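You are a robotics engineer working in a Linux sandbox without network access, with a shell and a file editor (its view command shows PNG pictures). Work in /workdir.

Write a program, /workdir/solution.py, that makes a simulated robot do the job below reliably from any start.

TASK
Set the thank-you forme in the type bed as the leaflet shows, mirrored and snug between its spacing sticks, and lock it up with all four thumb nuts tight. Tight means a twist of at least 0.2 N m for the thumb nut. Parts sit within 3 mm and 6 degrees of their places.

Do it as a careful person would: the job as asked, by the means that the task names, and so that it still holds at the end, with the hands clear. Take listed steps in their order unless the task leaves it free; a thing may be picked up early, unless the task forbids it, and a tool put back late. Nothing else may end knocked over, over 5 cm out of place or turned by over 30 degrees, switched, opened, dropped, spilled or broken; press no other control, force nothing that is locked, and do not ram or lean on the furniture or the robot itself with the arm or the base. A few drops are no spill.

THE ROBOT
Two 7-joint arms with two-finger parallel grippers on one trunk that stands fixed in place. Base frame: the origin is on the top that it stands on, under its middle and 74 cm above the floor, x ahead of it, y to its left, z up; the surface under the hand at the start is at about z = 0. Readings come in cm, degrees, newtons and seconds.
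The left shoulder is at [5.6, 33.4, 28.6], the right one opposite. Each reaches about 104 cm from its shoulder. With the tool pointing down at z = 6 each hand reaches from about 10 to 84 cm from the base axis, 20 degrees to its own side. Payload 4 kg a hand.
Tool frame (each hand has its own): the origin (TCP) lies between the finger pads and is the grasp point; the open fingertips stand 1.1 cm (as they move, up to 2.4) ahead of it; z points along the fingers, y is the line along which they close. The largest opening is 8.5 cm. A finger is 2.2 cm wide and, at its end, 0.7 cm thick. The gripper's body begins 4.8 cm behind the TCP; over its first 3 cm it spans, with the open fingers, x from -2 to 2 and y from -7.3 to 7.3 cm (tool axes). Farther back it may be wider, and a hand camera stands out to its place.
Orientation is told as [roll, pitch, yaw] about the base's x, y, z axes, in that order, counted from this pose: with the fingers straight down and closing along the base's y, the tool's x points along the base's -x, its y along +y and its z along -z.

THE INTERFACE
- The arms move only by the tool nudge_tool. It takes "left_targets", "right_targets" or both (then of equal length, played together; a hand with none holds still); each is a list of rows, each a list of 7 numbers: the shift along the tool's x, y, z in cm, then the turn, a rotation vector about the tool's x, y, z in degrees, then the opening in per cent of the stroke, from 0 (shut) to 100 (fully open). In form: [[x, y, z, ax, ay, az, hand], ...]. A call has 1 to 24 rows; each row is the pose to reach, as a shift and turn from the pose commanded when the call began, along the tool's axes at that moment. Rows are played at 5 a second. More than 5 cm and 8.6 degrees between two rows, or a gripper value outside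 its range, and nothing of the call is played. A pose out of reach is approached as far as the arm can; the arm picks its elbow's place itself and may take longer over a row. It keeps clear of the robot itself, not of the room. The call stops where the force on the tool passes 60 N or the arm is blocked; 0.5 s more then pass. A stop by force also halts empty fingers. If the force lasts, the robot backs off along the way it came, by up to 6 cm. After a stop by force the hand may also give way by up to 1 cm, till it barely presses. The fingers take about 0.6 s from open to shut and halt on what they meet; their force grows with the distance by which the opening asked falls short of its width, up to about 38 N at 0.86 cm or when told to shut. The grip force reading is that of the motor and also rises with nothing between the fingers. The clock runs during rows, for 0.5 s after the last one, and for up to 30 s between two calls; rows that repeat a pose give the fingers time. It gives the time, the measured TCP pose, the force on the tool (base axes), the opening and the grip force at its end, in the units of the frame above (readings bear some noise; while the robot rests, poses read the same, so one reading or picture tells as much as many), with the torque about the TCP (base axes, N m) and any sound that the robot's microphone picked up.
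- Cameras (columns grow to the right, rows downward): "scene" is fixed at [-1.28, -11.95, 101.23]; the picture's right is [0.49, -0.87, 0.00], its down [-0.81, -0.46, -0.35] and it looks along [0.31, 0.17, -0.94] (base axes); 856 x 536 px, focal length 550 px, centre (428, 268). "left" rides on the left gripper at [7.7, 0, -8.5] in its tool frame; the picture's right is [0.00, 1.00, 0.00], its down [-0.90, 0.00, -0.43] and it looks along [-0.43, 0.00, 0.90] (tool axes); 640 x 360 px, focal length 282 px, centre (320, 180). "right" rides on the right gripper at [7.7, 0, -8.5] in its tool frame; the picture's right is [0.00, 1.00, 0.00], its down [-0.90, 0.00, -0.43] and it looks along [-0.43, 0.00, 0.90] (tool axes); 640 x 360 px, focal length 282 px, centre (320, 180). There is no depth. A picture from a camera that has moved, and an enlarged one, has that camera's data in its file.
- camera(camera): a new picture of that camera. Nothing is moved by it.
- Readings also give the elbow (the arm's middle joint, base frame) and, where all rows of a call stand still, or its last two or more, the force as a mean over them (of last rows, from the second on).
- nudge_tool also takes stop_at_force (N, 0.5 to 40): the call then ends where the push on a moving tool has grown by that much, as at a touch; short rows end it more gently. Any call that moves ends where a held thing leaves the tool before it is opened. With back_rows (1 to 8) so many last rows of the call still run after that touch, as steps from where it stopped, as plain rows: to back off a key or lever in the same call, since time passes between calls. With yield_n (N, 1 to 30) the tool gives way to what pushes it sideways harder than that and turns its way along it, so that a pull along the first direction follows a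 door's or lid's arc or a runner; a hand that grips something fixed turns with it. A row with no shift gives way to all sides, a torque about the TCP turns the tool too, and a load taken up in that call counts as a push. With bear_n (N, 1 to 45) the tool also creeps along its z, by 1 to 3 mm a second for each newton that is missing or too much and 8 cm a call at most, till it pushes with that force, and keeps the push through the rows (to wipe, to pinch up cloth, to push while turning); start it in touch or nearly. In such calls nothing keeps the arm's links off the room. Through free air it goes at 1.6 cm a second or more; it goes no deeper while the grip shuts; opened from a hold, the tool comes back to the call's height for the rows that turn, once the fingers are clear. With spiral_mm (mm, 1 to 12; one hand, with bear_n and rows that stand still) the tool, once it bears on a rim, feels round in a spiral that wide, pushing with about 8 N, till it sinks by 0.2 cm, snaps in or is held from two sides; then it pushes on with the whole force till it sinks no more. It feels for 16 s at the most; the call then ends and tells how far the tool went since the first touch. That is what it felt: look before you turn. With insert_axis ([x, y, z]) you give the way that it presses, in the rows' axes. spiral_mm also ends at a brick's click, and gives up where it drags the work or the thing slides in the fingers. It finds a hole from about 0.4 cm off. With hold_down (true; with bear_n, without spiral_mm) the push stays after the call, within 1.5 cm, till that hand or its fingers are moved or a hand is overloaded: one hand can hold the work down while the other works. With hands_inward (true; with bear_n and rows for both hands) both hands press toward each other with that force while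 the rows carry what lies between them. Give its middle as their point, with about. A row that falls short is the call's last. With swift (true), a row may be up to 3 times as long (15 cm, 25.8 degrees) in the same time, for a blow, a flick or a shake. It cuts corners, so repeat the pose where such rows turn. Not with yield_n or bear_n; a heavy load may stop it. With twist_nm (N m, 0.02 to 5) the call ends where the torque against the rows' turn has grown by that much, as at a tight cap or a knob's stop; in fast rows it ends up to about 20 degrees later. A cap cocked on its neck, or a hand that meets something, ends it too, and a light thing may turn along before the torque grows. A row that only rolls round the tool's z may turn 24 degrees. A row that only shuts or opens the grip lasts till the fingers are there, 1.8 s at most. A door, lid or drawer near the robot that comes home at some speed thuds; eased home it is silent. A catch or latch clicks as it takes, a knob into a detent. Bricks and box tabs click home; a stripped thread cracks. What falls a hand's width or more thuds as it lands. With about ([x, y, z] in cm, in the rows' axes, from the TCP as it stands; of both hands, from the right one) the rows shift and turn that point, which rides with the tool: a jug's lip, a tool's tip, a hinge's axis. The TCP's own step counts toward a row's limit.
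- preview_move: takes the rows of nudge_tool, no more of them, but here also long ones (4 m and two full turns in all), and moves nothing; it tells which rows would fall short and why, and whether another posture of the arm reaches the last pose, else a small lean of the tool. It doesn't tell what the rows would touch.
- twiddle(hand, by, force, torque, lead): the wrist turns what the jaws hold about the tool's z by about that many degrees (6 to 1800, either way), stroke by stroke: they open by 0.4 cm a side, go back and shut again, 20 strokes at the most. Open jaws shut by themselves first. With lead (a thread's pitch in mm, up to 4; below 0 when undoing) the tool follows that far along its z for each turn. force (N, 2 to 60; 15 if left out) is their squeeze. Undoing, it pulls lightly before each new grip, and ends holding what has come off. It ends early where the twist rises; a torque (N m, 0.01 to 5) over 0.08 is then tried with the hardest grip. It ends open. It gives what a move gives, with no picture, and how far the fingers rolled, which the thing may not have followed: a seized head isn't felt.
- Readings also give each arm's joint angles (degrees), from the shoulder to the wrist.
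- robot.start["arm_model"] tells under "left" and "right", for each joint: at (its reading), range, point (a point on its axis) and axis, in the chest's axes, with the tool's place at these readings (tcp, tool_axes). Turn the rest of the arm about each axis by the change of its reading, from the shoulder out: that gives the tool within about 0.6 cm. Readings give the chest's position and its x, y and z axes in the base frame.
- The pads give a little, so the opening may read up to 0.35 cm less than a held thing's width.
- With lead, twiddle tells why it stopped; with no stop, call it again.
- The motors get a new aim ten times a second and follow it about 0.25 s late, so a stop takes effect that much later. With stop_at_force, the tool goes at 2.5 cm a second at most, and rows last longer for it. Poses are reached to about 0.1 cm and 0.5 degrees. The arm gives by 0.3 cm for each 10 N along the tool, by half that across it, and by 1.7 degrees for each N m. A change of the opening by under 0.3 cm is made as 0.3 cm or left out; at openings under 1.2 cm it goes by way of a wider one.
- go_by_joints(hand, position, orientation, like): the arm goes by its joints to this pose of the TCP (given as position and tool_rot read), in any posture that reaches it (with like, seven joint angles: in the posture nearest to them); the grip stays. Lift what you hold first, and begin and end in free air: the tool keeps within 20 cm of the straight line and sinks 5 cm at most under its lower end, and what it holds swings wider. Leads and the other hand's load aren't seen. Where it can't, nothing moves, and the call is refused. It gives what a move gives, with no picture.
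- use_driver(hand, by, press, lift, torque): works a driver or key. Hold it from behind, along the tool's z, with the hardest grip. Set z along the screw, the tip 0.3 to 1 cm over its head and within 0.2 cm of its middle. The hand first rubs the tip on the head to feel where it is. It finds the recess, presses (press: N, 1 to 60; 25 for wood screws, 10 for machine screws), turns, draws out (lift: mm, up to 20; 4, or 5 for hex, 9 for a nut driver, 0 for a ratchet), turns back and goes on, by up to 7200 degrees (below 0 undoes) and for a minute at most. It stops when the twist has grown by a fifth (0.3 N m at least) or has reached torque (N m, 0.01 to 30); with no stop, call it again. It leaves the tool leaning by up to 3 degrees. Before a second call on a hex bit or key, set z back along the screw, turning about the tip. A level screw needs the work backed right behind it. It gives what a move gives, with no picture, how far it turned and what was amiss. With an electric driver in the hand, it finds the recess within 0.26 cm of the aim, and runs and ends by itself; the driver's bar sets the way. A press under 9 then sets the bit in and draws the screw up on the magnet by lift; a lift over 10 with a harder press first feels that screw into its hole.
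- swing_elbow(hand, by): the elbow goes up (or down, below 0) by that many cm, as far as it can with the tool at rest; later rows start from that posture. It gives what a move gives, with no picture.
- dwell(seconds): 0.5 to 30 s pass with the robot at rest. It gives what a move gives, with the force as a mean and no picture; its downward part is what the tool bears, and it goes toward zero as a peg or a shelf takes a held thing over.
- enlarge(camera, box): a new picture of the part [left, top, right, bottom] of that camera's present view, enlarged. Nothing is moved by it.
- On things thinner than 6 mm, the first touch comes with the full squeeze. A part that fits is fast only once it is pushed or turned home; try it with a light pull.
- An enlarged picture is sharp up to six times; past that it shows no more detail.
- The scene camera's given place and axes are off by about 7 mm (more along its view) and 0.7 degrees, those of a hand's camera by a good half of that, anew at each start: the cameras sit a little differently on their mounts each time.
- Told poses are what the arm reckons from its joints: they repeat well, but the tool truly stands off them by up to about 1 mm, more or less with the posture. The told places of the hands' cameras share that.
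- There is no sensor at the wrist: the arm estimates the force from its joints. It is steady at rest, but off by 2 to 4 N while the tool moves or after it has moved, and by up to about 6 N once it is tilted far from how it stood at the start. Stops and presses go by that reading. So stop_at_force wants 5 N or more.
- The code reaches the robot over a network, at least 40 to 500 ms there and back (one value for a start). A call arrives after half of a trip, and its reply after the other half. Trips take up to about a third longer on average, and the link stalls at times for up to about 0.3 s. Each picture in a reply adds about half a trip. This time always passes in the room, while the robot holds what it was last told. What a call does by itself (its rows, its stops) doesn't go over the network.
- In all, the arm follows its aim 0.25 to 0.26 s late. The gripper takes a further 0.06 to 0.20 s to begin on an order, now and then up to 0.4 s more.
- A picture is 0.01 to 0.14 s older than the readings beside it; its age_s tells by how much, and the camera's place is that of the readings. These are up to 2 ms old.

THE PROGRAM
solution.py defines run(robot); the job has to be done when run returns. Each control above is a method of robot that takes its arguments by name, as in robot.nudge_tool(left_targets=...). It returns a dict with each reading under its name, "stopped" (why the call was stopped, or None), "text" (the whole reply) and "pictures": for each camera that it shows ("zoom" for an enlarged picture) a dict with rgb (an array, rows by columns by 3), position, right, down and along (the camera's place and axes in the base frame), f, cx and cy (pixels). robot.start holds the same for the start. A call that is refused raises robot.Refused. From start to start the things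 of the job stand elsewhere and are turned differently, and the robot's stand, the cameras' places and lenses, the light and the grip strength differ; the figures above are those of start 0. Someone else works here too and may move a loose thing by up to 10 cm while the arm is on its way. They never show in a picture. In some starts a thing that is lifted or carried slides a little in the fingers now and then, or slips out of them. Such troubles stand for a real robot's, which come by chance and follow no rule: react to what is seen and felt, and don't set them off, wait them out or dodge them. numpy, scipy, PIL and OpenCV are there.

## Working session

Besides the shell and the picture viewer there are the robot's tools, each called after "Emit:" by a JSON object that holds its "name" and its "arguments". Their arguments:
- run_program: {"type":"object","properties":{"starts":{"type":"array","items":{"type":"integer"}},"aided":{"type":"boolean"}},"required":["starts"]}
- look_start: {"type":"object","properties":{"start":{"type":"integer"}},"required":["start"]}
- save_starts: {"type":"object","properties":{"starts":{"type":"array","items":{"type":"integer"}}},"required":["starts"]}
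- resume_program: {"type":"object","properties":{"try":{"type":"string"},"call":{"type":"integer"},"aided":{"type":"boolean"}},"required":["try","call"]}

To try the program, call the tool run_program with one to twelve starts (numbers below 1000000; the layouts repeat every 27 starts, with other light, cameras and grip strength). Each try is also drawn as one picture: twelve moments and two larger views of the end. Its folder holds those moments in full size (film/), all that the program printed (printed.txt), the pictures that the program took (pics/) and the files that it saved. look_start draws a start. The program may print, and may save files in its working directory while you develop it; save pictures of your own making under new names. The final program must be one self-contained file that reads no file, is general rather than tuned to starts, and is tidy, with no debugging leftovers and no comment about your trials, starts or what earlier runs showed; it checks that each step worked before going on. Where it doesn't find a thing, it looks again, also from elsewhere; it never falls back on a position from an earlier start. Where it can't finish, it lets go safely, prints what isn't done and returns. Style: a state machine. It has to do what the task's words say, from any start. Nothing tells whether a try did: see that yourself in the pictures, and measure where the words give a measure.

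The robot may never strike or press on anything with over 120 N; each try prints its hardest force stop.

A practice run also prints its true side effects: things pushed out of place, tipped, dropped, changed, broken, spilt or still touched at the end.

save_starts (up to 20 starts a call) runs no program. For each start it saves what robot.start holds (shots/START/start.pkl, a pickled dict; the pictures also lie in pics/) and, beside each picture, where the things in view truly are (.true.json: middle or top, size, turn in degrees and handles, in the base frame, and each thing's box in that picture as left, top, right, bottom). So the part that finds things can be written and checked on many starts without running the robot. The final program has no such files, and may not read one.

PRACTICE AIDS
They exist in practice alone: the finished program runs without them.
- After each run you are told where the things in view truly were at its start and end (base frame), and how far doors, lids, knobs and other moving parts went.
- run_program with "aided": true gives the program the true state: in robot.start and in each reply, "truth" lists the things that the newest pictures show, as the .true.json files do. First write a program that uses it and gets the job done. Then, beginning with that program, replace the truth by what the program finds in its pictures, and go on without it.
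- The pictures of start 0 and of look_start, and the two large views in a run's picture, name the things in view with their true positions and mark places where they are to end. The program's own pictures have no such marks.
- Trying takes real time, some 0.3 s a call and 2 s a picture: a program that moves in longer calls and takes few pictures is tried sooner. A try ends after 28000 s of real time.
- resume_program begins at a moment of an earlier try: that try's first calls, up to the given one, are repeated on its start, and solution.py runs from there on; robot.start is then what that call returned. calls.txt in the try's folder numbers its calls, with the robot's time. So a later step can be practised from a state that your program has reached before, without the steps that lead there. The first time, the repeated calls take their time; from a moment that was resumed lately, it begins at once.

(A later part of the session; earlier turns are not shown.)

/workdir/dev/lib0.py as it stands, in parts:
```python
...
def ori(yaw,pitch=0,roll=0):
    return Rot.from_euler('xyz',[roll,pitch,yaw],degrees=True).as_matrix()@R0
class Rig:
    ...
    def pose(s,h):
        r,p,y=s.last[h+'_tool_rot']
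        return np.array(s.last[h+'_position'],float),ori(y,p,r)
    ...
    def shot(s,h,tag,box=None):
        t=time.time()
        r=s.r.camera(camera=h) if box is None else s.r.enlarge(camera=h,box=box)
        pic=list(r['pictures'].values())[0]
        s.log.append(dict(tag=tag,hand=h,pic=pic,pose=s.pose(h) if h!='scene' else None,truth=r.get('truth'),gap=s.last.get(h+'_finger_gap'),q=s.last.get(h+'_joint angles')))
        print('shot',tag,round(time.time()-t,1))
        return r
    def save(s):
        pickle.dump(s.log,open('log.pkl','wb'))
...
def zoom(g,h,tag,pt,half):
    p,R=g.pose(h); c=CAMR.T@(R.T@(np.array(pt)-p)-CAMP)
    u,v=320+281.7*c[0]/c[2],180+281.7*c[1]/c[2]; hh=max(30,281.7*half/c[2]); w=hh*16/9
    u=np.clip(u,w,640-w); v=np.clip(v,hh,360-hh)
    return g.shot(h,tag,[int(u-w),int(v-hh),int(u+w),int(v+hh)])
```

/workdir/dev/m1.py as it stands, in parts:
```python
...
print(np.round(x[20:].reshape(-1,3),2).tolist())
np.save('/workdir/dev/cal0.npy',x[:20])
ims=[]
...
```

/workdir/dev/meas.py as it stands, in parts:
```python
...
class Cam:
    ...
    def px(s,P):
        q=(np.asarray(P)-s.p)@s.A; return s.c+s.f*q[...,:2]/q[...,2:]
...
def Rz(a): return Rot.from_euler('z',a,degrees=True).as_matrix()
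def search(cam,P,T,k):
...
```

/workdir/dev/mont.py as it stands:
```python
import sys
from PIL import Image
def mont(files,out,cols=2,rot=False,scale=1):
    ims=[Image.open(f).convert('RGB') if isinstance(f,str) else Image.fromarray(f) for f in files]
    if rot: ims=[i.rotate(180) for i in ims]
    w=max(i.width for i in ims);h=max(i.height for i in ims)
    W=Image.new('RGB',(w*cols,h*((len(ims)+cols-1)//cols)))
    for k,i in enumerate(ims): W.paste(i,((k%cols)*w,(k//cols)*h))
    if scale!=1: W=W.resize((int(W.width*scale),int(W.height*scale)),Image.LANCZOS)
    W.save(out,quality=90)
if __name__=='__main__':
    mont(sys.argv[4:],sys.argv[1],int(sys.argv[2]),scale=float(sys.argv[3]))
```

View /workdir/v/a.jpg

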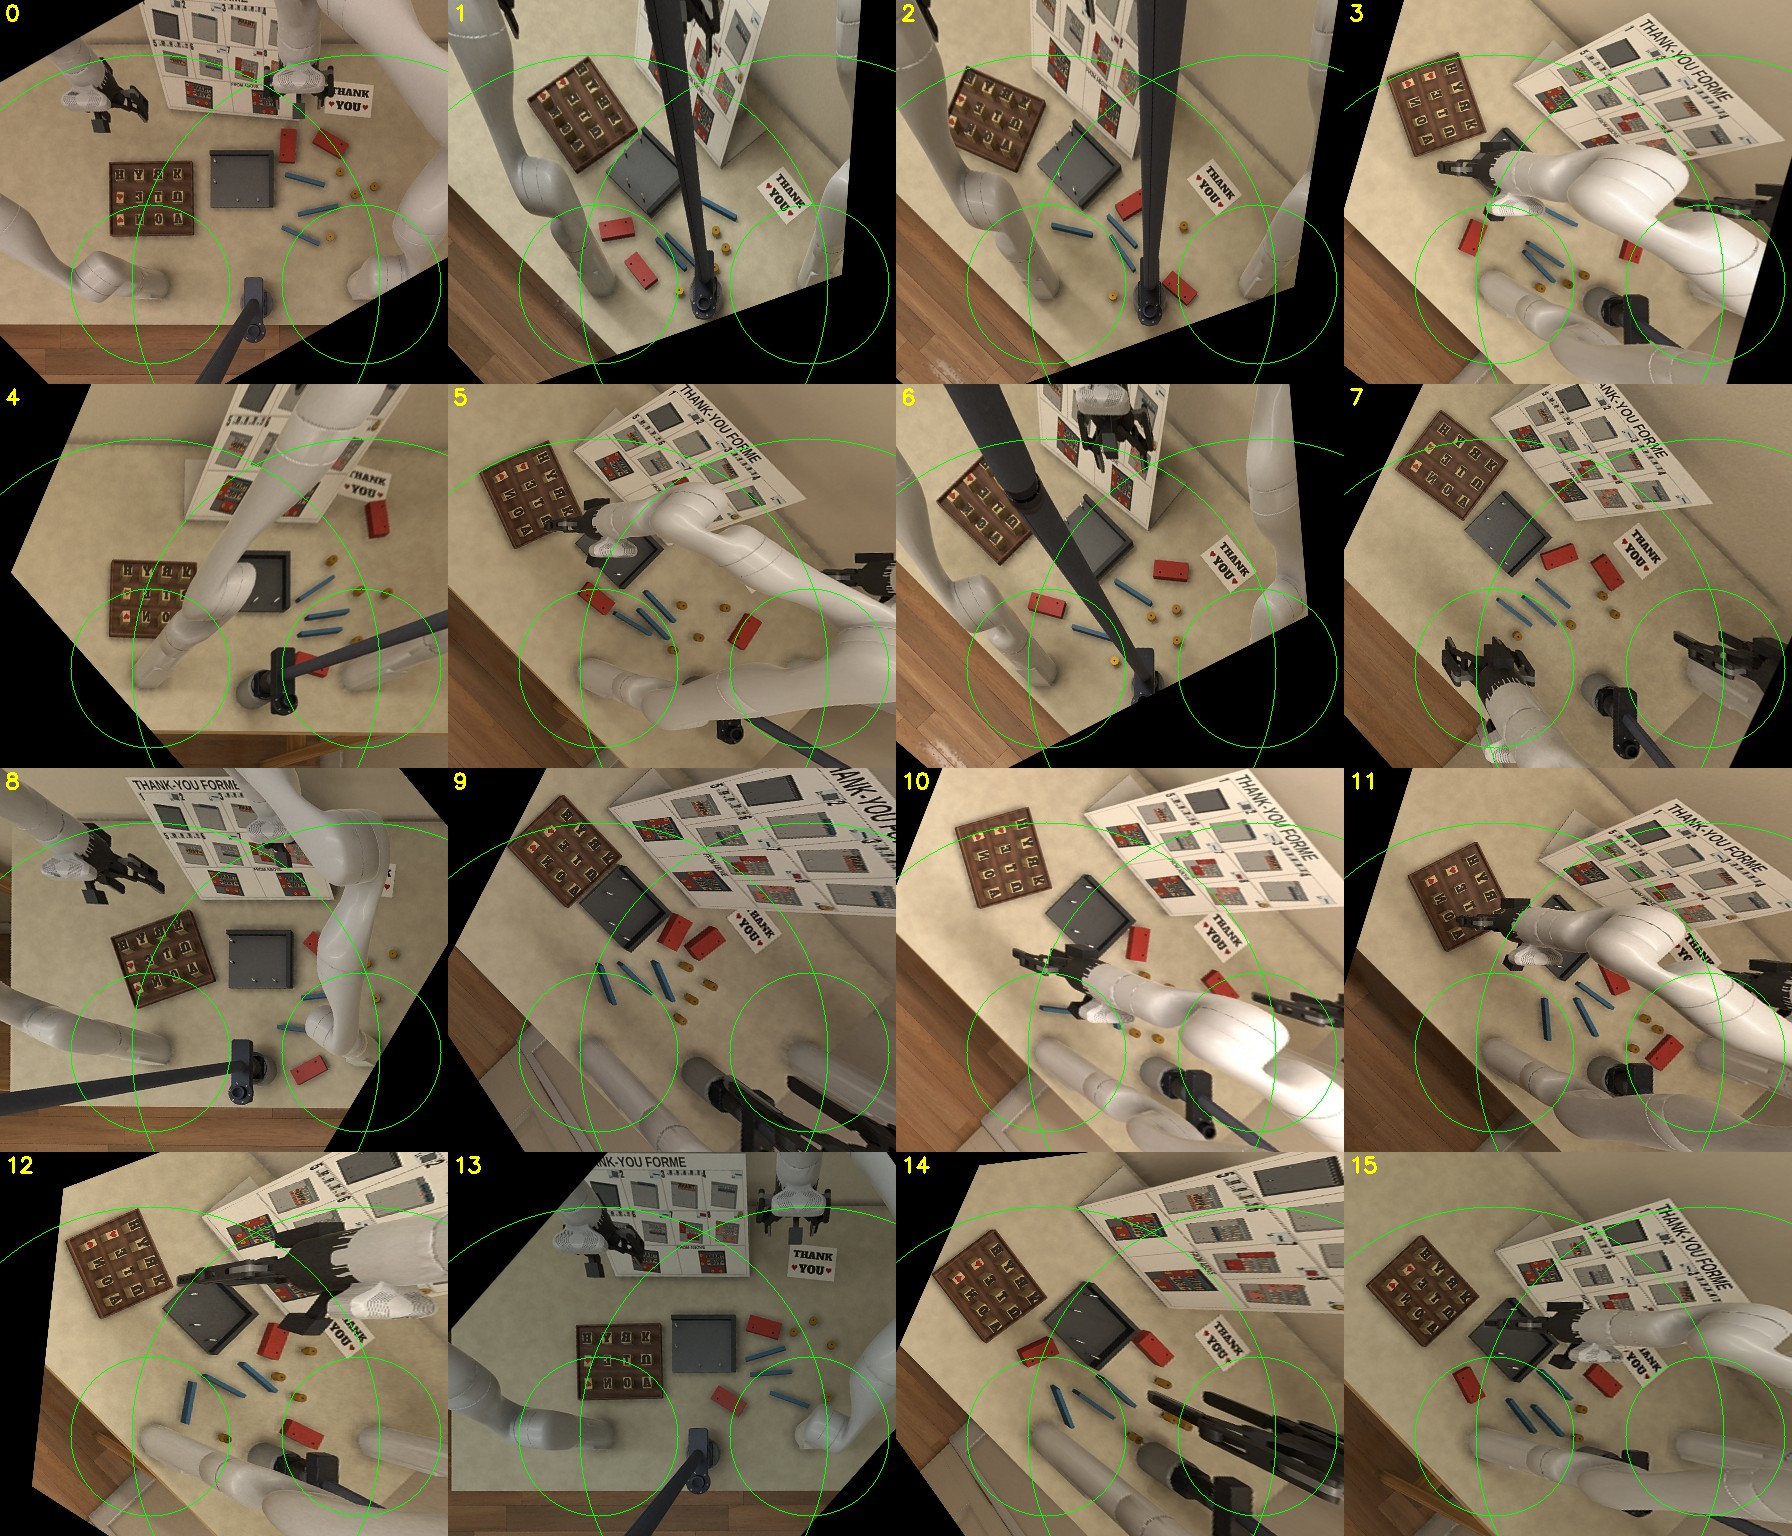

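```bash
cd /workdir; cat >> dev/lib0.py <<'E'
class Rig2(Rig):
    def __init__(s,robot):
        super().__init__(robot); s.cmd={h:s.pose(h) for h in('left','right')}
    def rep(s,h,tag):
        p,R=s.pose(h); pc,Rc=s.cmd[h]
        print(tag,np.round(p,2),'err',np.round(p-pc,2),np.round(Rot.from_matrix(R@Rc.T).as_rotvec(degrees=True),1),'F',s.last[h+'_wrist_force'],s.last[h+'_moment'][2],'gap',s.last[h+'_finger_gap'],s.last[h+'_gripper_force'],s.last['stopped'] or '',s.last['clock'])
    def go(s,h,p=None,R=None,gap=None,step=4.5,hold=0,tag=None,**kw):
        while True:
            p0,Ra=s.cmd[h]
            p=p0 if p is None else np.array(p,float)
            if R is None: R=Ra
            if gap is not None: s.open[h]=gap/8.5*100
            d=Ra.T@(p-p0); w=Rot.from_matrix(Ra.T@R).as_rotvec(degrees=True)
            n=int(max(1,np.ceil(np.linalg.norm(d)/step),np.ceil(np.linalg.norm(w)/8.4)))
            m=min(n,20)
            rows=[[*(d*k/n),*(w*k/n),s.open[h]] for k in range(1,m+1)]
            rows+=rows[-1:]*hold
            s.last=s.r.nudge_tool(**{h+'_targets':[[float(v) for v in r] for r in rows]},**kw)
            s.cmd[h]=(p0+Ra@d*m/n,Ra@Rot.from_rotvec(w*m/n,degrees=True).as_matrix())
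            if tag or s.last['stopped']: s.rep(h,tag)
            if s.last['stopped']: s.cmd[h]=s.pose(h)
            if n<=20 or s.last['stopped']: return s.last
    def dwell(s,h,t=.5,tag='  dw'):
        s.last=s.r.dwell(seconds=t); s.rep(h,tag)
def extra(r):
    print('   >>',{k:v for k,v in r.items() if not k.startswith(('left_','right_','chest','truth','text','pictures'))})
E
cat dev/lib0.py > solution.py; cat >> solution.py <<'E'
def run(robot):
    g=Rig2(robot)
    T=robot.start['truth']
    h='left'
    for k,t in enumerate(T+[dict(name='e',centre=[33.2,36.8,1.7]),dict(name='r',centre=[40.3,30.9,1.7])]):
        if t['centre'][1]>20:
            c=np.array(t['centre']); c[2]=2.8
            g.go(h,c+[5.5,0,8],ori(0),tag='go' if k<5 else None,hold=0 if k<5 else 3)
            if k<5: g.dwell(h); g.dwell(h,2)
            zoom(g,'left',t['name'],c,2.6)
    for k in range(4):
        g.go(h,g.cmd[h][0]+[.03,.03,0],tag='small',hold=2)
    g.go(h,[33.3,30.8,12],ori(91),gap=4.8)
    g.go(h,[33.3,30.8,3.2],step=2,tag='down'); g.go(h,gap=0,tag='shut'); g.go(h,[33.3,30.8,8],tag='up'); g.shot(h,'held')
    g.go(h,[33.3,30.8,3.2],step=2,tag='down'); g.go(h,gap=4.0,tag='open');  g.go(h,[33.3,30.8,12]); g.go(h,[28,55,25])
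    h='right'
    g.go(h,[50,-9.5,12],ori(-3.3),gap=6.5); g.go(h,[50,-9.5,2.85],step=2,hold=2,tag='down'); g.go(h,gap=0,tag='shut'); g.go(h,[50,-9.5,7],step=2,tag='up'); g.shot(h,'held')
    bed=lambda u,v,z: np.array([46.68,-3.65,0])+Rot.from_euler('z',89.9,degrees=True).apply([u,v,z])
    g.go(h,bed(15.6,5.3,7),ori(-.1),hold=3,tag='over'); g.go(h,bed(15.6,5.3,6.5),hold=3,tag='over'); r=g.shot(h,'held'); print(r['truth'][13])
    extra(g.go(h,bed(15.6,5.3,5.5),step=.15,stop_at_force=6,tag='ins')); r=g.shot(h,'held'); print(r['truth'][13])
    extra(g.go(h,gap=6,tag='open')); g.go(h,bed(15.6,5.3,11)); r=g.shot(h,'held'); print(r['truth'][13])
    g.go(h,[30,-15,12],gap=4); R=ori(30,20); c=np.array([21.1,-22.9,1.2]); p=c-R[:,2]*1.9
    g.go(h,p+[0,0,6],R); g.go(h,p,step=2,hold=2,tag='down'); g.go(h,gap=0,tag='shut'); g.go(h,p+[0,0,4]); g.go(h,p+[3,20,4]); g.go(h,p+[3,20,0],step=1,hold=2); g.go(h,gap=4); g.go(h,p+[3,20,4])
    g.go(h,[24.1,-2.9,8],ori(-60)); g.go(h,[24.1,-2.9,2.9],step=2,hold=2); g.go(h,gap=0,tag='shut'); g.go(h,[24.1,-2.9,8]); g.shot(h,'held')
    g.go(h,bed(16.8,8.5,8),ori(-90)); g.go(h,bed(16.8,8.5,6.6),hold=3,tag='over'); r=g.shot(h,'held'); print(r['truth'][15])
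    extra(g.go(h,bed(16.8,8.5,5.8),step=.15,stop_at_force=5,tag='ins')); g.dwell(h); r=g.shot(h,'held'); print(r['truth'][15])
    for k in range(4):
        t=time.time(); g.last=robot.twiddle(hand=h,by=1800,lead=1,torque=.3); extra(g.last); g.rep(h,'tw %.0f'%(time.time()-t)); r=g.shot(h,'held'); print(r['truth'][15])
    g.cmd[h]=g.pose(h); g.go(h,g.cmd[h][0]+[0,0,6],gap=3.5)
    g.go(h,bed(6,3,10),ori(-90),gap=0); g.go(h,bed(6,3,4),hold=2,tag='low'); g.go(h,bed(6,3,3),step=.1,stop_at_force=5,tag='touch'); g.dwell(h)
    g.go(h,bed(6,1.2,3.9),hold=2,tag='free'); g.shot(h,'held')
    for v in (.9,.8,.7,.6,.5): g.go(h,bed(6,v,3.9),hold=2,tag='fence %.1f'%v)
    g.go(h,bed(6,1.2,3.9),hold=2,tag='free'); g.shot(h,'held')
    g.go(h,bed(6,1.2,12))
    g.save(); print('.\n'*800)
E
```

```text
(no output)
```

Emit:
{"name": "run_program", "arguments": {"starts": [0], "aided": true}}

```text
start 0: the program ran to its end; ended at 313 s after 101 calls; force stops 0; side effects: none; picture: runs/005_start0/film.png
truly, at the start (base frame, cm): spacing stick middle [21.5, -13.6, 0.7], turned -115.0 degrees; letter t type middle [33.3, 30.8, 1.7], turned -89.0 degrees; letter h type middle [40.1, 42.9, 1.7], turned 91.0 degrees; letter a type middle [26.4, 24.7, 1.7], turned -86.0 degrees; letter n type middle [26.2, 36.7, 1.7], turned -89.0 degrees; letter k type middle [40.4, 24.9, 1.7], turned 89.0 degrees; spacing stick middle [29.7, -19.1, 0.7], turned -78.0 degrees; heart ornament middle [33.1, 42.8, 1.7], turned -93.0 degrees; letter y type middle [40.2, 36.9, 1.7], turned -89.0 degrees; letter o type middle [26.3, 30.7, 1.7], turned -87.0 degrees; letter u type middle [33.4, 24.8, 1.7], turned 91.0 degrees; heart ornament middle [26.1, 42.7, 1.7],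 turned 95.0 degrees; spacing stick middle [39.3, -14.9, 0.7], turned -105.0 degrees; lock bar middle [50.0, -9.5, 0.7], turned 177.0 degrees; lock bar middle [50.8, -23.0, 0.7], turned 60.0 degrees; thumb nut middle [21.1, -22.9, 0.8], turned -74.0 degrees
truly, at the end (base frame, cm): spacing stick middle [21.5, -13.6, 0.7], turned -115.0 degrees; letter t type middle [33.3, 30.8, 1.7], turned -89.0 degrees; letter h type middle [40.1, 42.9, 1.7], turned 91.0 degrees; letter a type middle [26.4, 24.7, 1.7], turned -86.0 degrees; letter n type middle [26.2, 36.7, 1.7], turned -89.0 degrees; letter k type middle [40.4, 24.9, 1.7], turned 89.0 degrees; spacing stick middle [29.7, -19.1, 0.7], turned -78.0 degrees; heart ornament middle [33.1, 42.8, 1.7], turned -93.0 degrees; letter y type middle [40.2, 36.9, 1.7], turned -89.0 degrees; letter o type middle [26.3, 30.7, 1.7], turned -87.0 degrees; letter u type middle [33.4, 24.8, 1.7], turned 91.0 degrees; heart ornament middle [26.1, 42.7, 1.7], turned 95.0 degrees; spacing stick middle [39.3, -14.9, 0.7], turned -105.0 degrees; lock bar middle [41.4, 12.0, 1.7], turned 180.0 degrees; lock bar middle [50.8, -23.0, 0.7], turned 60.0 degrees; thumb nut middle [38.2, 13.2, 3.1], turned -118.0 degrees
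 [0.01 0.02 0.  ] [0. 0. 0.] F [-0.2, 0.3, 1.1] -0.14 gap 0.0 30.5  302.7
free [45.46  2.29  3.91] err [-0.03 -0.06  0.01] [0. 0. 0.] F [1.1, 0.3, -0.4] -0.36 gap 0.0 30.4  304.0
shot held 0.4
fence 0.9 [45.58  2.33  3.95] err [-0.21 -0.02  0.05] [0.  0.2 0.1] F [-2.9, -0.8, 2.9] -0.43 gap 0.0 31.1  305.6
fence 0.8 [45.59  2.33  3.95] err [-0.3  -0.02  0.05] [-0.1  0.3  0.1] F [-4.0, -1.4, 3.4] -0.43 gap 0.0 30.7  306.9
fence 0.7 [45.59  2.34  3.95] err [-0.4  -0.01  0.05] [-0.1  0.4  0.1] F [-6.1, -1.3, 3.8] -0.45 gap 0.0 30.7  308.1
fence 0.6 [45.59  2.34  3.95] err [-0.5  -0.01  0.05] [-0.1  0.4  0.2] F [-6.2, -1.5, 3.9] -0.45 gap 0.0 30.3  309.4
fence 0.5 [45.6   2.34  3.95] err [-0.59 -0.01  0.05] [-0.2  0.5  0.2] F [-8.0, -1.4, 4.3] -0.47 gap 0.0 30.8  310.7
free [45.48  2.29  3.84] err [-0.01 -0.06 -0.06] [-0.  -0.1  0. ] F [0.9, 0.9, 0.5] -0.37 gap 0.0 30.5  312.0
shot held 0.4
.
.
.
.
.
.
.
.
.
.
.
.
.
.
.
.
.
.
.
.
.
.
.
.
.
.
.
.
.
.
.
.
.
.
.
.
.
.
.
.
.
.
.
.
.
.
.
.
.
.
.
.
.
.
.
.
.
.
.
.
.
.
.
.
.
.
.
.
.
.
.
.
.
.
.
.
.
.
.
.
.
.
.
.
.
.
.
.
.
.
.
.
.
.
.
.
.
.
.
.
.
.
.
.
.
.
.
.
.
.
.
.
.
.
.
.
.
.
.
.
.
.
.
.
.
.
.
.
.
.
.
.
.
.
.
.
.
.
.
.
.
.
.
.
.
.
.
.
.
.
.
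.
.
.
.
.
.
.
.
.
.
.
.
.
.
.
.
.
.
.
.
.
.
.
.
.
.
.
.
.
.
.
.
.
.
.
.
.
.
.
.
.
.
.
.
.
.
.
.
.
.
.
.
.
.
.
.
.
.
.
.
.
.
.
.
.
.
.
.
.
.
.
.
.
.
.
.
.
.
.
.
.
.
.
.
.
.
.
.
.
.
.
.
.
.
.
.
.
.
.
.
.
.
.
.
.
.
.
.
.
.
.
.
.
.
.
.
.
.
.
.
.
.
.
.
.
.
.
.
.
.
.
.
.
.
.
.
.
.
.
.
.
.
.
.
.
.
.
.
.
.
.
.
.
.
.
.
.
.
.
.
.
.
.
.
.
.
.
.
.
.
.
.
.
.
.
.
.
.
.
.
.
.
.
.
.
.
.
.
.
.
.
.
.
.
.
.
.
.
.
.
.
.
.
.
.
.
.
.
.
.
.
.
.
.
.
.
.
.
.
.
.
.
.
.
.
.
.
.
.
.
.
.
.
.
.
.
.
.
.
.
.
.
.
.
.
.
.
.
.
.
.
.
.
.
.
.
.
.
.
.
.
.
.
.
.
.
.
.
.
.
.
.
.
.
.
.
.
.
.
.
.
.
.
.
.
.
.
.
.
.
.
.
.
.
.
.
.
.
.
.
.
.
.
.
.
.
.
.
.
.
.
.
.
.
.
.
.
.
.
.
.
.
.
.
.
.
.
.
.
.
.
.
.
.
.
.
.
.
.
.
.
.
.
.
.
.
.
.
.
.
.
.
.
.
.
.
.
.
.
.
.
.
.
.
.
.
.
.
.
.
.
.
.
.
.
.
.
.
.
.
.
.
.
.
.
.
.
.
.
.
.
.
.
.
.
.
.
.
.
.
.
.
.
.
.
.
.
.
.
.
.
.
.
.
.
.
.
.
.
.
.
.
.
.
.
.
.
.
.
.
.
.
.
.
.
.
.
.
.
.
.
.
.
.
.
.
.
.
.
.
.
.
.
.
.
.
.
.
.
.
.
.
.
.
.
.
.
.
.
.
.
.
.
.
.
.
.
.
.
.
.
.
.
.
.
.
.
.
.
.
.
.
.
.
.
.
.
.
.
.
.
.
.
.
.
.
.
.
.
.
.
.
.
.
.
.
.
.
.
.
.
.
.
.
.
.
.
.
.
.
.
.
.
.
.
.
.
.
.
.
.
.
.
.
.
.
.
.
.
.
.
.
.
.
.
.
.
.
.
.
.
.
.
.
.
.
.
.
.
.
.
.
.
.
.
.
.
.
.
.
.
.
.
.
.
.
.
.
.
.
.
.
.
.
.
.
.
.
.
.
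.
.
.
.
.
.
.
.
.
.
.
.
.
.
.
.
.
.
.
.
.
.
.
.
.
.
.
.
.
.
.
.
.
.
.
.
.
.
.
.
.
.
.
.
.
.
.
.
.
```

```bash
cd /workdir; grep -v '^\.$' runs/005_start0/printed.txt | sed -e 's/  */ /g' -e "s/'size.*'yaw/'yaw/" -e 's/, /,/g'; python3 -c "
import sys,pickle; sys.path.insert(0,'/workdir/dev')
from mont import mont
L=pickle.load(open('runs/005_start0/log.pkl','rb'))
mont([l['pic']['rgb'] for l in L[12:]],'v/a.jpg',3,scale=0.75)
"
```

```text
go [38.83 30.78 10.77] err [ 0.03 -0.02 -0.03] [ 0. -0.1 0. ] F [1.9,-1.0,0.4] -0.08 gap 8.5 0.0 1.6
 dw [38.85 30.78 10.79] err [ 0.05 -0.02 -0.01] [ 0. -0.1 0. ] F [1.9,-1.0,0.5] -0.09 gap 8.5 0.0 2.7
 dw [38.85 30.78 10.79] err [ 0.05 -0.02 -0.01] [ 0. -0.1 0. ] F [1.9,-1.0,0.4] -0.1 gap 8.5 0.0 5.4
shot letter t type 0.8
go [45.67 42.83 10.79] err [ 0.07 -0.07 -0.01] [ 0. -0.1 0. ] F [0.3,-1.2,1.4] 0.01 gap 8.5 0.0 7.9
 dw [45.67 42.81 10.79] err [ 0.07 -0.09 -0.01] [ 0. -0.1 0. ] F [0.3,-1.2,1.5] 0.01 gap 8.5 0.1 9.1
 dw [45.67 42.81 10.79] err [ 0.07 -0.09 -0.01] [ 0. -0.1 0. ] F [0.3,-1.0,1.4] 0.0 gap 8.5 0.2 11.8
shot letter h type 0.5
go [31.97 24.63 10.78] err [ 0.07 -0.07 -0.02] [-0.1 -0.1 -0. ] F [0.3,-0.4,0.8] 0.0 gap 8.5 0.0 14.7
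 dw [31.97 24.63 10.77] err [ 0.07 -0.07 -0.03] [-0.1 -0.1 -0. ] F [0.3,-0.5,1.0] 0.01 gap 8.5 0.1 15.8
 dw [31.97 24.63 10.77] err [ 0.07 -0.07 -0.03] [-0.1 -0.1 -0. ] F [0.3,-0.4,0.8] 0.01 gap 8.5 0.0 18.5
shot letter a type 0.4
go [31.71 36.71 10.81] err [0.01 0.01 0.01] [-0.3 -0.1 -0. ] F [-0.3,-0.6,0.6] 0.05 gap 8.5 0.0 20.1
 dw [31.72 36.64 10.83] err [ 0.02 -0.06 0.03] [ 0. -0.1 0. ] F [0.1,-1.0,0.3] 0.01 gap 8.5 0.1 21.4
 dw [31.71 36.63 10.83] err [ 0.01 -0.07 0.03] [ 0. -0.1 0. ] F [0.1,-1.0,0.3] 0.01 gap 8.5 0.1 24.1
shot letter n type 0.5
shot letter k type 0.4
shot heart ornament 0.5
shot letter y type 0.3
shot letter o type 0.4
shot letter u type 0.5
shot heart ornament 0.4
shot e 0.4
shot r 0.5
small [45.91 30.88 10.76] err [ 0.08 -0.05 -0.04] [ 0. -0.1 0. ] F [-0.5,-1.1,1.1] -0.01 gap 8.5 0.0 44.2
small [45.92 30.89 10.77] err [ 0.06 -0.07 -0.03] [ 0. -0.1 0. ] F [-0.4,-1.1,1.1] -0.01 gap 8.5 0.2 45.5
small [45.99 30.94 10.76] err [ 0.1 -0.05 -0.04] [ 0. -0.1 0. ] F [-0.9,-1.1,0.5] 0.09 gap 8.5 0.0 46.8
small [46. 30.95 10.77] err [ 0.08 -0.07 -0.03] [ 0. -0.1 0. ] F [-0.9,-1.0,0.5] 0.11 gap 8.5 0.0 48.1
down [33.31 30.73 3.19] err [ 0.01 -0.07 -0.01] [ 0. -0. -0.] F [0.2,-0.3,0.0] 0.05 gap 4.83 0.1 52.6
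shut [33.29 30.73 3.18] err [-0.01 -0.07 -0.02] [ 0.1 -0.1 -0. ] F [0.6,-0.3,0.3] 0.06 gap 3.39 37.6 53.9
up [33.37 30.73 7.96] err [ 0.07 -0.07 -0.04] [ 0.1 -0.1 -0. ] F [-0.4,0.3,-0.8] -0.08 gap 3.39 38.3 55.0
shot held 0.5
down [33.37 30.77 3.22] err [ 0.07 -0.03 0.02] [ 0.1 -0.1 -0. ] F [0.0,-0.1,1.2] -0.03 gap 3.39 37.4 56.5
open [33.33 30.75 3.19] err [ 0.03 -0.05 -0.01] [ 0.1 -0.1 -0. ] F [0.2,-0.2,1.2] -0.03 gap 3.95 0.0 57.7
down [49.98 -9.54 2.84] err [-0.02 -0.04 -0.01] [ 0.2 -0. 0.1] F [0.5,0.1,0.5] -0.12 gap 6.51 0.1 65.1
shut [49.97 -9.53 2.83] err [-0.03 -0.03 -0.02] [ 0.3 -0. 0.2] F [-0.1,-0.1,1.0] -0.15 gap 5.0 37.7 66.7
up [50. -9.56 7.01] err [ 0. -0.06 0.01] [ 0.3 -0. 0.2] F [0.2,0.1,-0.3] -0.32 gap 5.0 38.0 68.0
shot held 0.5
over [41.38 11.93 7. ] err [-0.03 -0.03 0. ] [ 0.1 0.2 -0. ] F [1.0,-0.2,0.2] -0.06 gap 5.0 37.8 70.7
over [41.38 11.92 6.5 ] err [-0.03 -0.04 0. ] [ 0.1 0.2 -0. ] F [0.3,-0.4,0.6] -0.04 gap 5.0 37.6 72.2
shot held 0.5
{'name': 'lock bar','centre': [41.4,12.0,4.3],'yaw': 180.0,'tilt': 0,'foot_top_z': [3.6,5.0]}
ins [41.34 11.88 5.45] err [-0.07 -0.08 -0.05] [ 0.1 0.2 -0. ] F [0.1,0.2,0.3] -0.17 gap 5.0 37.6 74.6
 >> {'stopped': None,'clock': 74.6,"right joints allow a turn about the tool's z of": [340.0,-80.0]}
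shot held 0.4
{'name': 'lock bar','centre': [41.4,11.9,3.3],'yaw': 180.0,'tilt': 0,'foot_top_z': [2.6,4.0]}
open [41.39 11.93 5.5 ] err [-0.02 -0.03 0. ] [ 0.1 0.2 -0. ] F [0.2,0.5,2.6] -0.15 gap 6.05 0.0 75.9
 >> {'stopped': None,'clock': 75.9,"right joints allow a turn about the tool's z of": [340.0,-80.0]}
shot held 0.3
{'name': 'lock bar','centre': [41.4,12.0,1.7],'yaw': 180.0,'tilt': 0,'foot_top_z': [1.0,2.3]}
down [ 21.67 -22.65 3.01] err [ 0.01 -0.07 0.02] [ 0.2 -0.1 -0. ] F [-1.7,-0.8,0.6] -0.22 gap 4.03 0.0 82.9
shut [ 21.66 -22.65 2.99] err [-0. -0.07 0. ] [ 0.2 -0.1 -0. ] F [-1.7,-0.6,0.7] -0.21 gap 2.45 37.4 84.2
shut [24.06 -2.93 2.91] err [-0.04 -0.03 0.01] [-0.1 -0.1 0.1] F [0.7,-0.8,1.0] 0.0 gap 2.45 37.3 96.4
shot held 0.5
over [38.19 13.08 6.6 ] err [-0.02 -0.08 0. ] [0.2 0.1 0.2] F [-0.7,0.6,0.0] -0.27 gap 2.45 37.4 101.1
shot held 0.4
{'name': 'thumb nut','centre': [38.2,13.1,4.5],'yaw': -104.0,'tilt': 0,'foot_top_z': [3.7,5.3]}
ins [38.18 13.14 5.79] err [-0.03 -0.02 -0.01] [0.1 0. 0.2] F [1.4,1.0,1.2] -0.29 gap 2.45 37.8 stopped in row 6 (right hand): the force on the tool changed by as much as was asked; the commanded pose now lies on the row's line,as far along as the tool got 103.5
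 >> {'stopped': "stopped in row 6 (right hand): the force on the tool changed by as much as was asked; the commanded pose now lies on the row's line,as far along as the tool got",'clock': 103.5,"right joints allow a turn about the tool's z of": [250.0,-180.0],'stopped in row 6 (right hand)': "the force on the tool changed by as much as was asked; the commanded pose now lies on the row's line,as far along as the tool got"}
 dw [38.18 13.14 5.79] err [0. 0. 0.] [0. 0. 0.] F [1.3,1.1,1.0] -0.28 gap 2.45 38.0 104.7
shot held 0.5
{'name': 'thumb nut','centre': [38.2,13.2,3.7],'yaw': -104.0,'tilt': 0,'foot_top_z': [2.9,4.5]}
 >> {'stopped': None,'clock': 168.6,'fingers rolled': 950.0,'strokes': 6}
tw 54 [38.2 13.16 5.7 ] err [ 0.02 0.02 -0.09] [ 8.000e-01 -1.000e-01 1.295e+02] F [0.6,-0.5,0.6] -0.11 gap 3.74 0.2 168.6
shot held 0.5
{'name': 'thumb nut','centre': [38.2,13.2,3.4],'yaw': 25.0,'tilt': 0,'foot_top_z': [2.6,4.2]}
 >> {'stopped': None,'clock': 241.1,'fingers rolled': 900.0,'strokes': 6}
tw 62 [38.15 13.11 5.53] err [-0.03 -0.03 -0.26] [ 0.2 -0.8 129. ] F [0.4,0.3,1.3] -0.24 gap 3.74 0.1 241.1
shot held 0.5
{'name': 'thumb nut','centre': [38.2,13.2,3.2],'yaw': -155.0,'tilt': 0,'foot_top_z': [2.4,4.0]}
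 >> {'stopped': 'the twist at the wrist rose to the torque asked for','clock': 280.2,'fingers rolled': 296.0,'strokes': 4}
tw 33 [38.17 13.12 5.49] err [-0.01 -0.02 -0.3 ] [-1.000e-01 8.000e-01 -1.308e+02] F [0.0,-0.5,0.4] -0.31 gap 3.74 0.1 the twist at the wrist rose to the torque asked for 280.2
shot held 0.5
{'name': 'thumb nut','centre': [38.2,13.2,3.1],'yaw': -116.0,'tilt': 0,'foot_top_z': [2.3,3.9]}
 >> {'stopped': 'the twist at the wrist rose to the torque asked for','clock': 291.8,'fingers rolled': 1.0,'strokes': 2}
tw 12 [38.2 13.08 5.45] err [ 0.02 -0.06 -0.34] [ -0.2 0.9 -134. ] F [-0.3,-1.0,0.2] -0.36 gap 3.74 0.1 the twist at the wrist rose to the torque asked for 291.8
shot held 0.4
{'name': 'thumb nut','centre': [38.2,13.2,3.1],'yaw': -118.0,'tilt': 0,'foot_top_z': [2.3,3.9]}
low [43.63 2.34 3.99] err [-0.06 -0.02 -0.01] [-0.1 -0.2 -0.1] F [-1.4,0.1,1.3] -0.24 gap 0.0 31.2 298.5
touch [43.67 2.38 3.39] err [-0.02 0.02 0.39] [-0.1 -0.1 -0.1] F [-0.5,0.1,1.9] -0.14 gap 0.0 30.1 stopped in row 11 (right hand): the force on the tool changed by as much as was asked; the commanded pose now lies on the row's line,as far along as the tool got 301.6
 dw [43.68 2.4 3.39] err [0.01 0.02 0. ] [0. 0. 0.] F [-0.2,0.3,1.1] -0.14 gap 0.0 30.5 302.7
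free [45.46 2.29 3.91] err [-0.03 -0.06 0.01] [0. 0. 0.] F [1.1,0.3,-0.4] -0.36 gap 0.0 30.4 304.0
shot held 0.4
fence 0.9 [45.58 2.33 3.95] err [-0.21 -0.02 0.05] [0. 0.2 0.1] F [-2.9,-0.8,2.9] -0.43 gap 0.0 31.1 305.6
fence 0.8 [45.59 2.33 3.95] err [-0.3 -0.02 0.05] [-0.1 0.3 0.1] F [-4.0,-1.4,3.4] -0.43 gap 0.0 30.7 306.9
fence 0.7 [45.59 2.34 3.95] err [-0.4 -0.01 0.05] [-0.1 0.4 0.1] F [-6.1,-1.3,3.8] -0.45 gap 0.0 30.7 308.1
fence 0.6 [45.59 2.34 3.95] err [-0.5 -0.01 0.05] [-0.1 0.4 0.2] F [-6.2,-1.5,3.9] -0.45 gap 0.0 30.3 309.4
fence 0.5 [45.6 2.34 3.95] err [-0.59 -0.01 0.05] [-0.2 0.5 0.2] F [-8.0,-1.4,4.3] -0.47 gap 0.0 30.8 310.7
free [45.48 2.29 3.84] err [-0.01 -0.06 -0.06] [-0. -0.1 0. ] F [0.9,0.9,0.5] -0.37 gap 0.0 30.5 312.0
shot held 0.4
```

View /workdir/v/a.jpg

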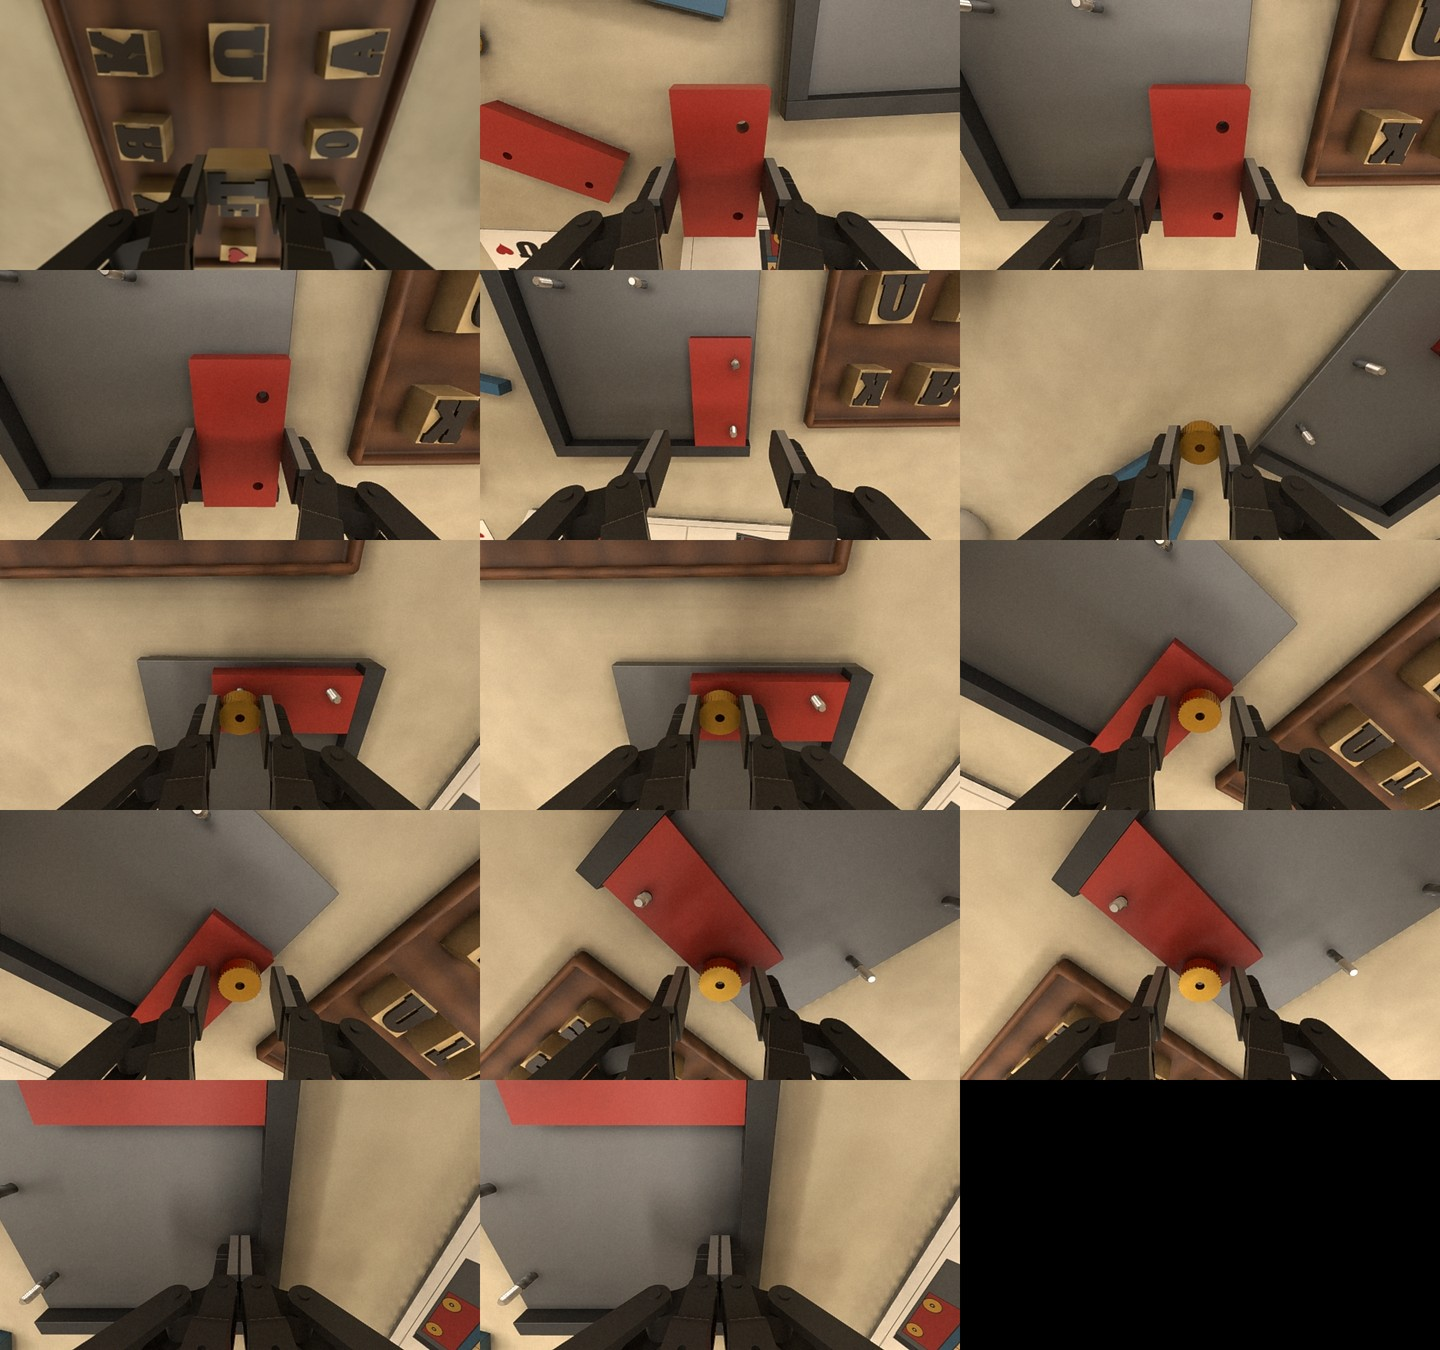

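```bash
cd /workdir/dev; cat > m3.py <<'E'
from meas import *
from scipy.ndimage import gaussian_filter
L=pickle.load(open('/workdir/runs/005_start0/log.pkl','rb'))[:12]
cal=np.load('cal0.npy')[8:14]
T=[t for t in L[0]['truth'] if t['centre'][1]>20]+[dict(centre=[33.2,36.8],yaw=-90,size=[2.2]),dict(centre=[40.3,30.9],yaw=-92,size=[3.1])]
ims=[];out={}
for l,t,name in zip(L,T,['T','H','A','N','K','heart','Y','O','U','heart2','E','R']):
    c=Cam(l['pic'],cal); x=np.r_[t['centre'][:2],t['yaw']+180,t['size'][0],3.4]
    s=np.linspace(-.45,.45,20); o=0*s+.5
    P=np.c_[np.r_[s,s,o,-o],np.r_[o,-o,s,s],np.zeros(80)]; Tn=np.repeat([[1,0,0],[0,1,0]],40,0)
    W=lambda x:(P*[x[3],x[4],1])@Rz(x[2]).T+[x[0],x[1],2.5]
    im=c.rgb.astype(float); keep=c.rgb
    wood=(im[...,1]>.68*im[...,0])&(im[...,1]>1.35*im[...,2])&(im[...,1]>95)
    near=np.zeros((360,640),np.uint8); cv2.fillConvexPoly(near,cv2.convexHull(c.px(W(x+[0,0,0,1,1])).astype('i4')),1)
    pts=np.argwhere(wood&(near>0))[:,::-1]; hull=np.zeros((360,640,3),np.uint8); cv2.fillConvexPoly(hull,cv2.convexHull(pts.astype('i4')),(255,255,255))
    for k in (20,8,3,3):
        c.rgb=hull if k>5 else keep
        u,n,ok=search(c,W(x),Tn@Rz(x[2]).T,k)
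        x=least_squares(lambda x:((c.px(W(x))-u)*n).sum(1)[ok],x,loss='soft_l1').x
    S=100; g=(np.arange(360)-179.5)/S; U,V=np.meshgrid(g,g)
    def ink(z):
        u=c.px(np.stack([U,V,0*U],-1)@Rz(x[2]).T+[x[0],x[1],z]).astype('f4'); r=cv2.remap(c.rgb,u[...,0],u[...,1],cv2.INTER_CUBIC); f=r.astype(float)
        m=(f[...,1]<.58*f[...,0]) if 'heart' in name else (f[...,0]-f[...,2]<34)
        return r,m&(abs(U)<x[3]/2-.04)&(abs(V)<1.66)
    r,m=ink(2.8); m&=ink(2.5)[1]
    m=(gaussian_filter(m*1.,1.2)>.5).astype('u1')
    cs=[cv2.approxPolyDP(k,2.0 if name in ('O','U','heart','heart2') else 2.8,True) for k in cv2.findContours(m,cv2.RETR_CCOMP,cv2.CHAIN_APPROX_NONE)[0] if len(k)>60]
    cv2.polylines(r,cs,True,(0,255,0),1); ims.append(r)
    print(name,x.round(2).tolist(),' | '.join(' '.join('%d,%d'%tuple(p[0]-180) for p in k) for k in cs))
mont(ims,'/workdir/v/b.jpg',4,scale=.8)
E
python3 m3.py
```

```text
T [34.53, 30.8, 90.78, 2.32, 1.12] -97,-33 -98,52 -59,53 -54,38 -56,26 -52,23 -40,26 -37,164 34,165 38,25 54,25 53,40 58,53 96,53 97,-31
H [-35.54, 408.46, 271.12, 1429.12, 140.45] -180,-166 -180,165 179,165 179,-166
A [28.15, 24.75, 93.89, 2.68, -0.0] -53,23 -86,164 -22,165 -17,134 -9,122 -2,134 3,165 84,165 54,25 | -130,-134 127,-150 129,-165 -129,-166
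N [5565.66, 89.28, 90.83, 2.27, -11076.02] -109,-166 -110,164 108,165 109,-165
K [-2.55, -782.33, 268.89, 1517.31, 58.01] -180,-166 -180,165 179,165 179,-166
heart [51.52, 41.8, 88.56, 0.07, -33.33] 
Y [95.52, 38.02, 90.94, 0.52, -107.18] -21,-166 -22,164 20,165 21,-165
O [19.98, 30.36, 92.85, 2.41, 16.21] -116,-166 -117,164 115,165 116,-165
U [33.56, 24.77, 270.93, 3.26, 3.2] -144,-159 -146,-104 -131,-101 -127,-96 -124,55 -116,82 -105,100 -92,112 -64,127 -38,134 20,136 56,130 82,119 97,108 112,89 123,59 126,19 126,-96 131,-101 145,-104 145,-158 14,-157 13,-102 24,-100 29,-94 30,56 28,65 22,72 14,76 1,77 -11,72 -19,58 -18,-96 -3,-102 -4,-158
heart2 [-162.84, 26.79, 274.81, 2.17, 382.81] 
E [75.24, 36.81, 89.6, 0.88, -80.53] -39,-166 -40,164 38,165 39,-165
R [151.56, 1458.72, 90.87, 2955.89, -262.06] -180,-166 -180,165 179,165 179,-166
```

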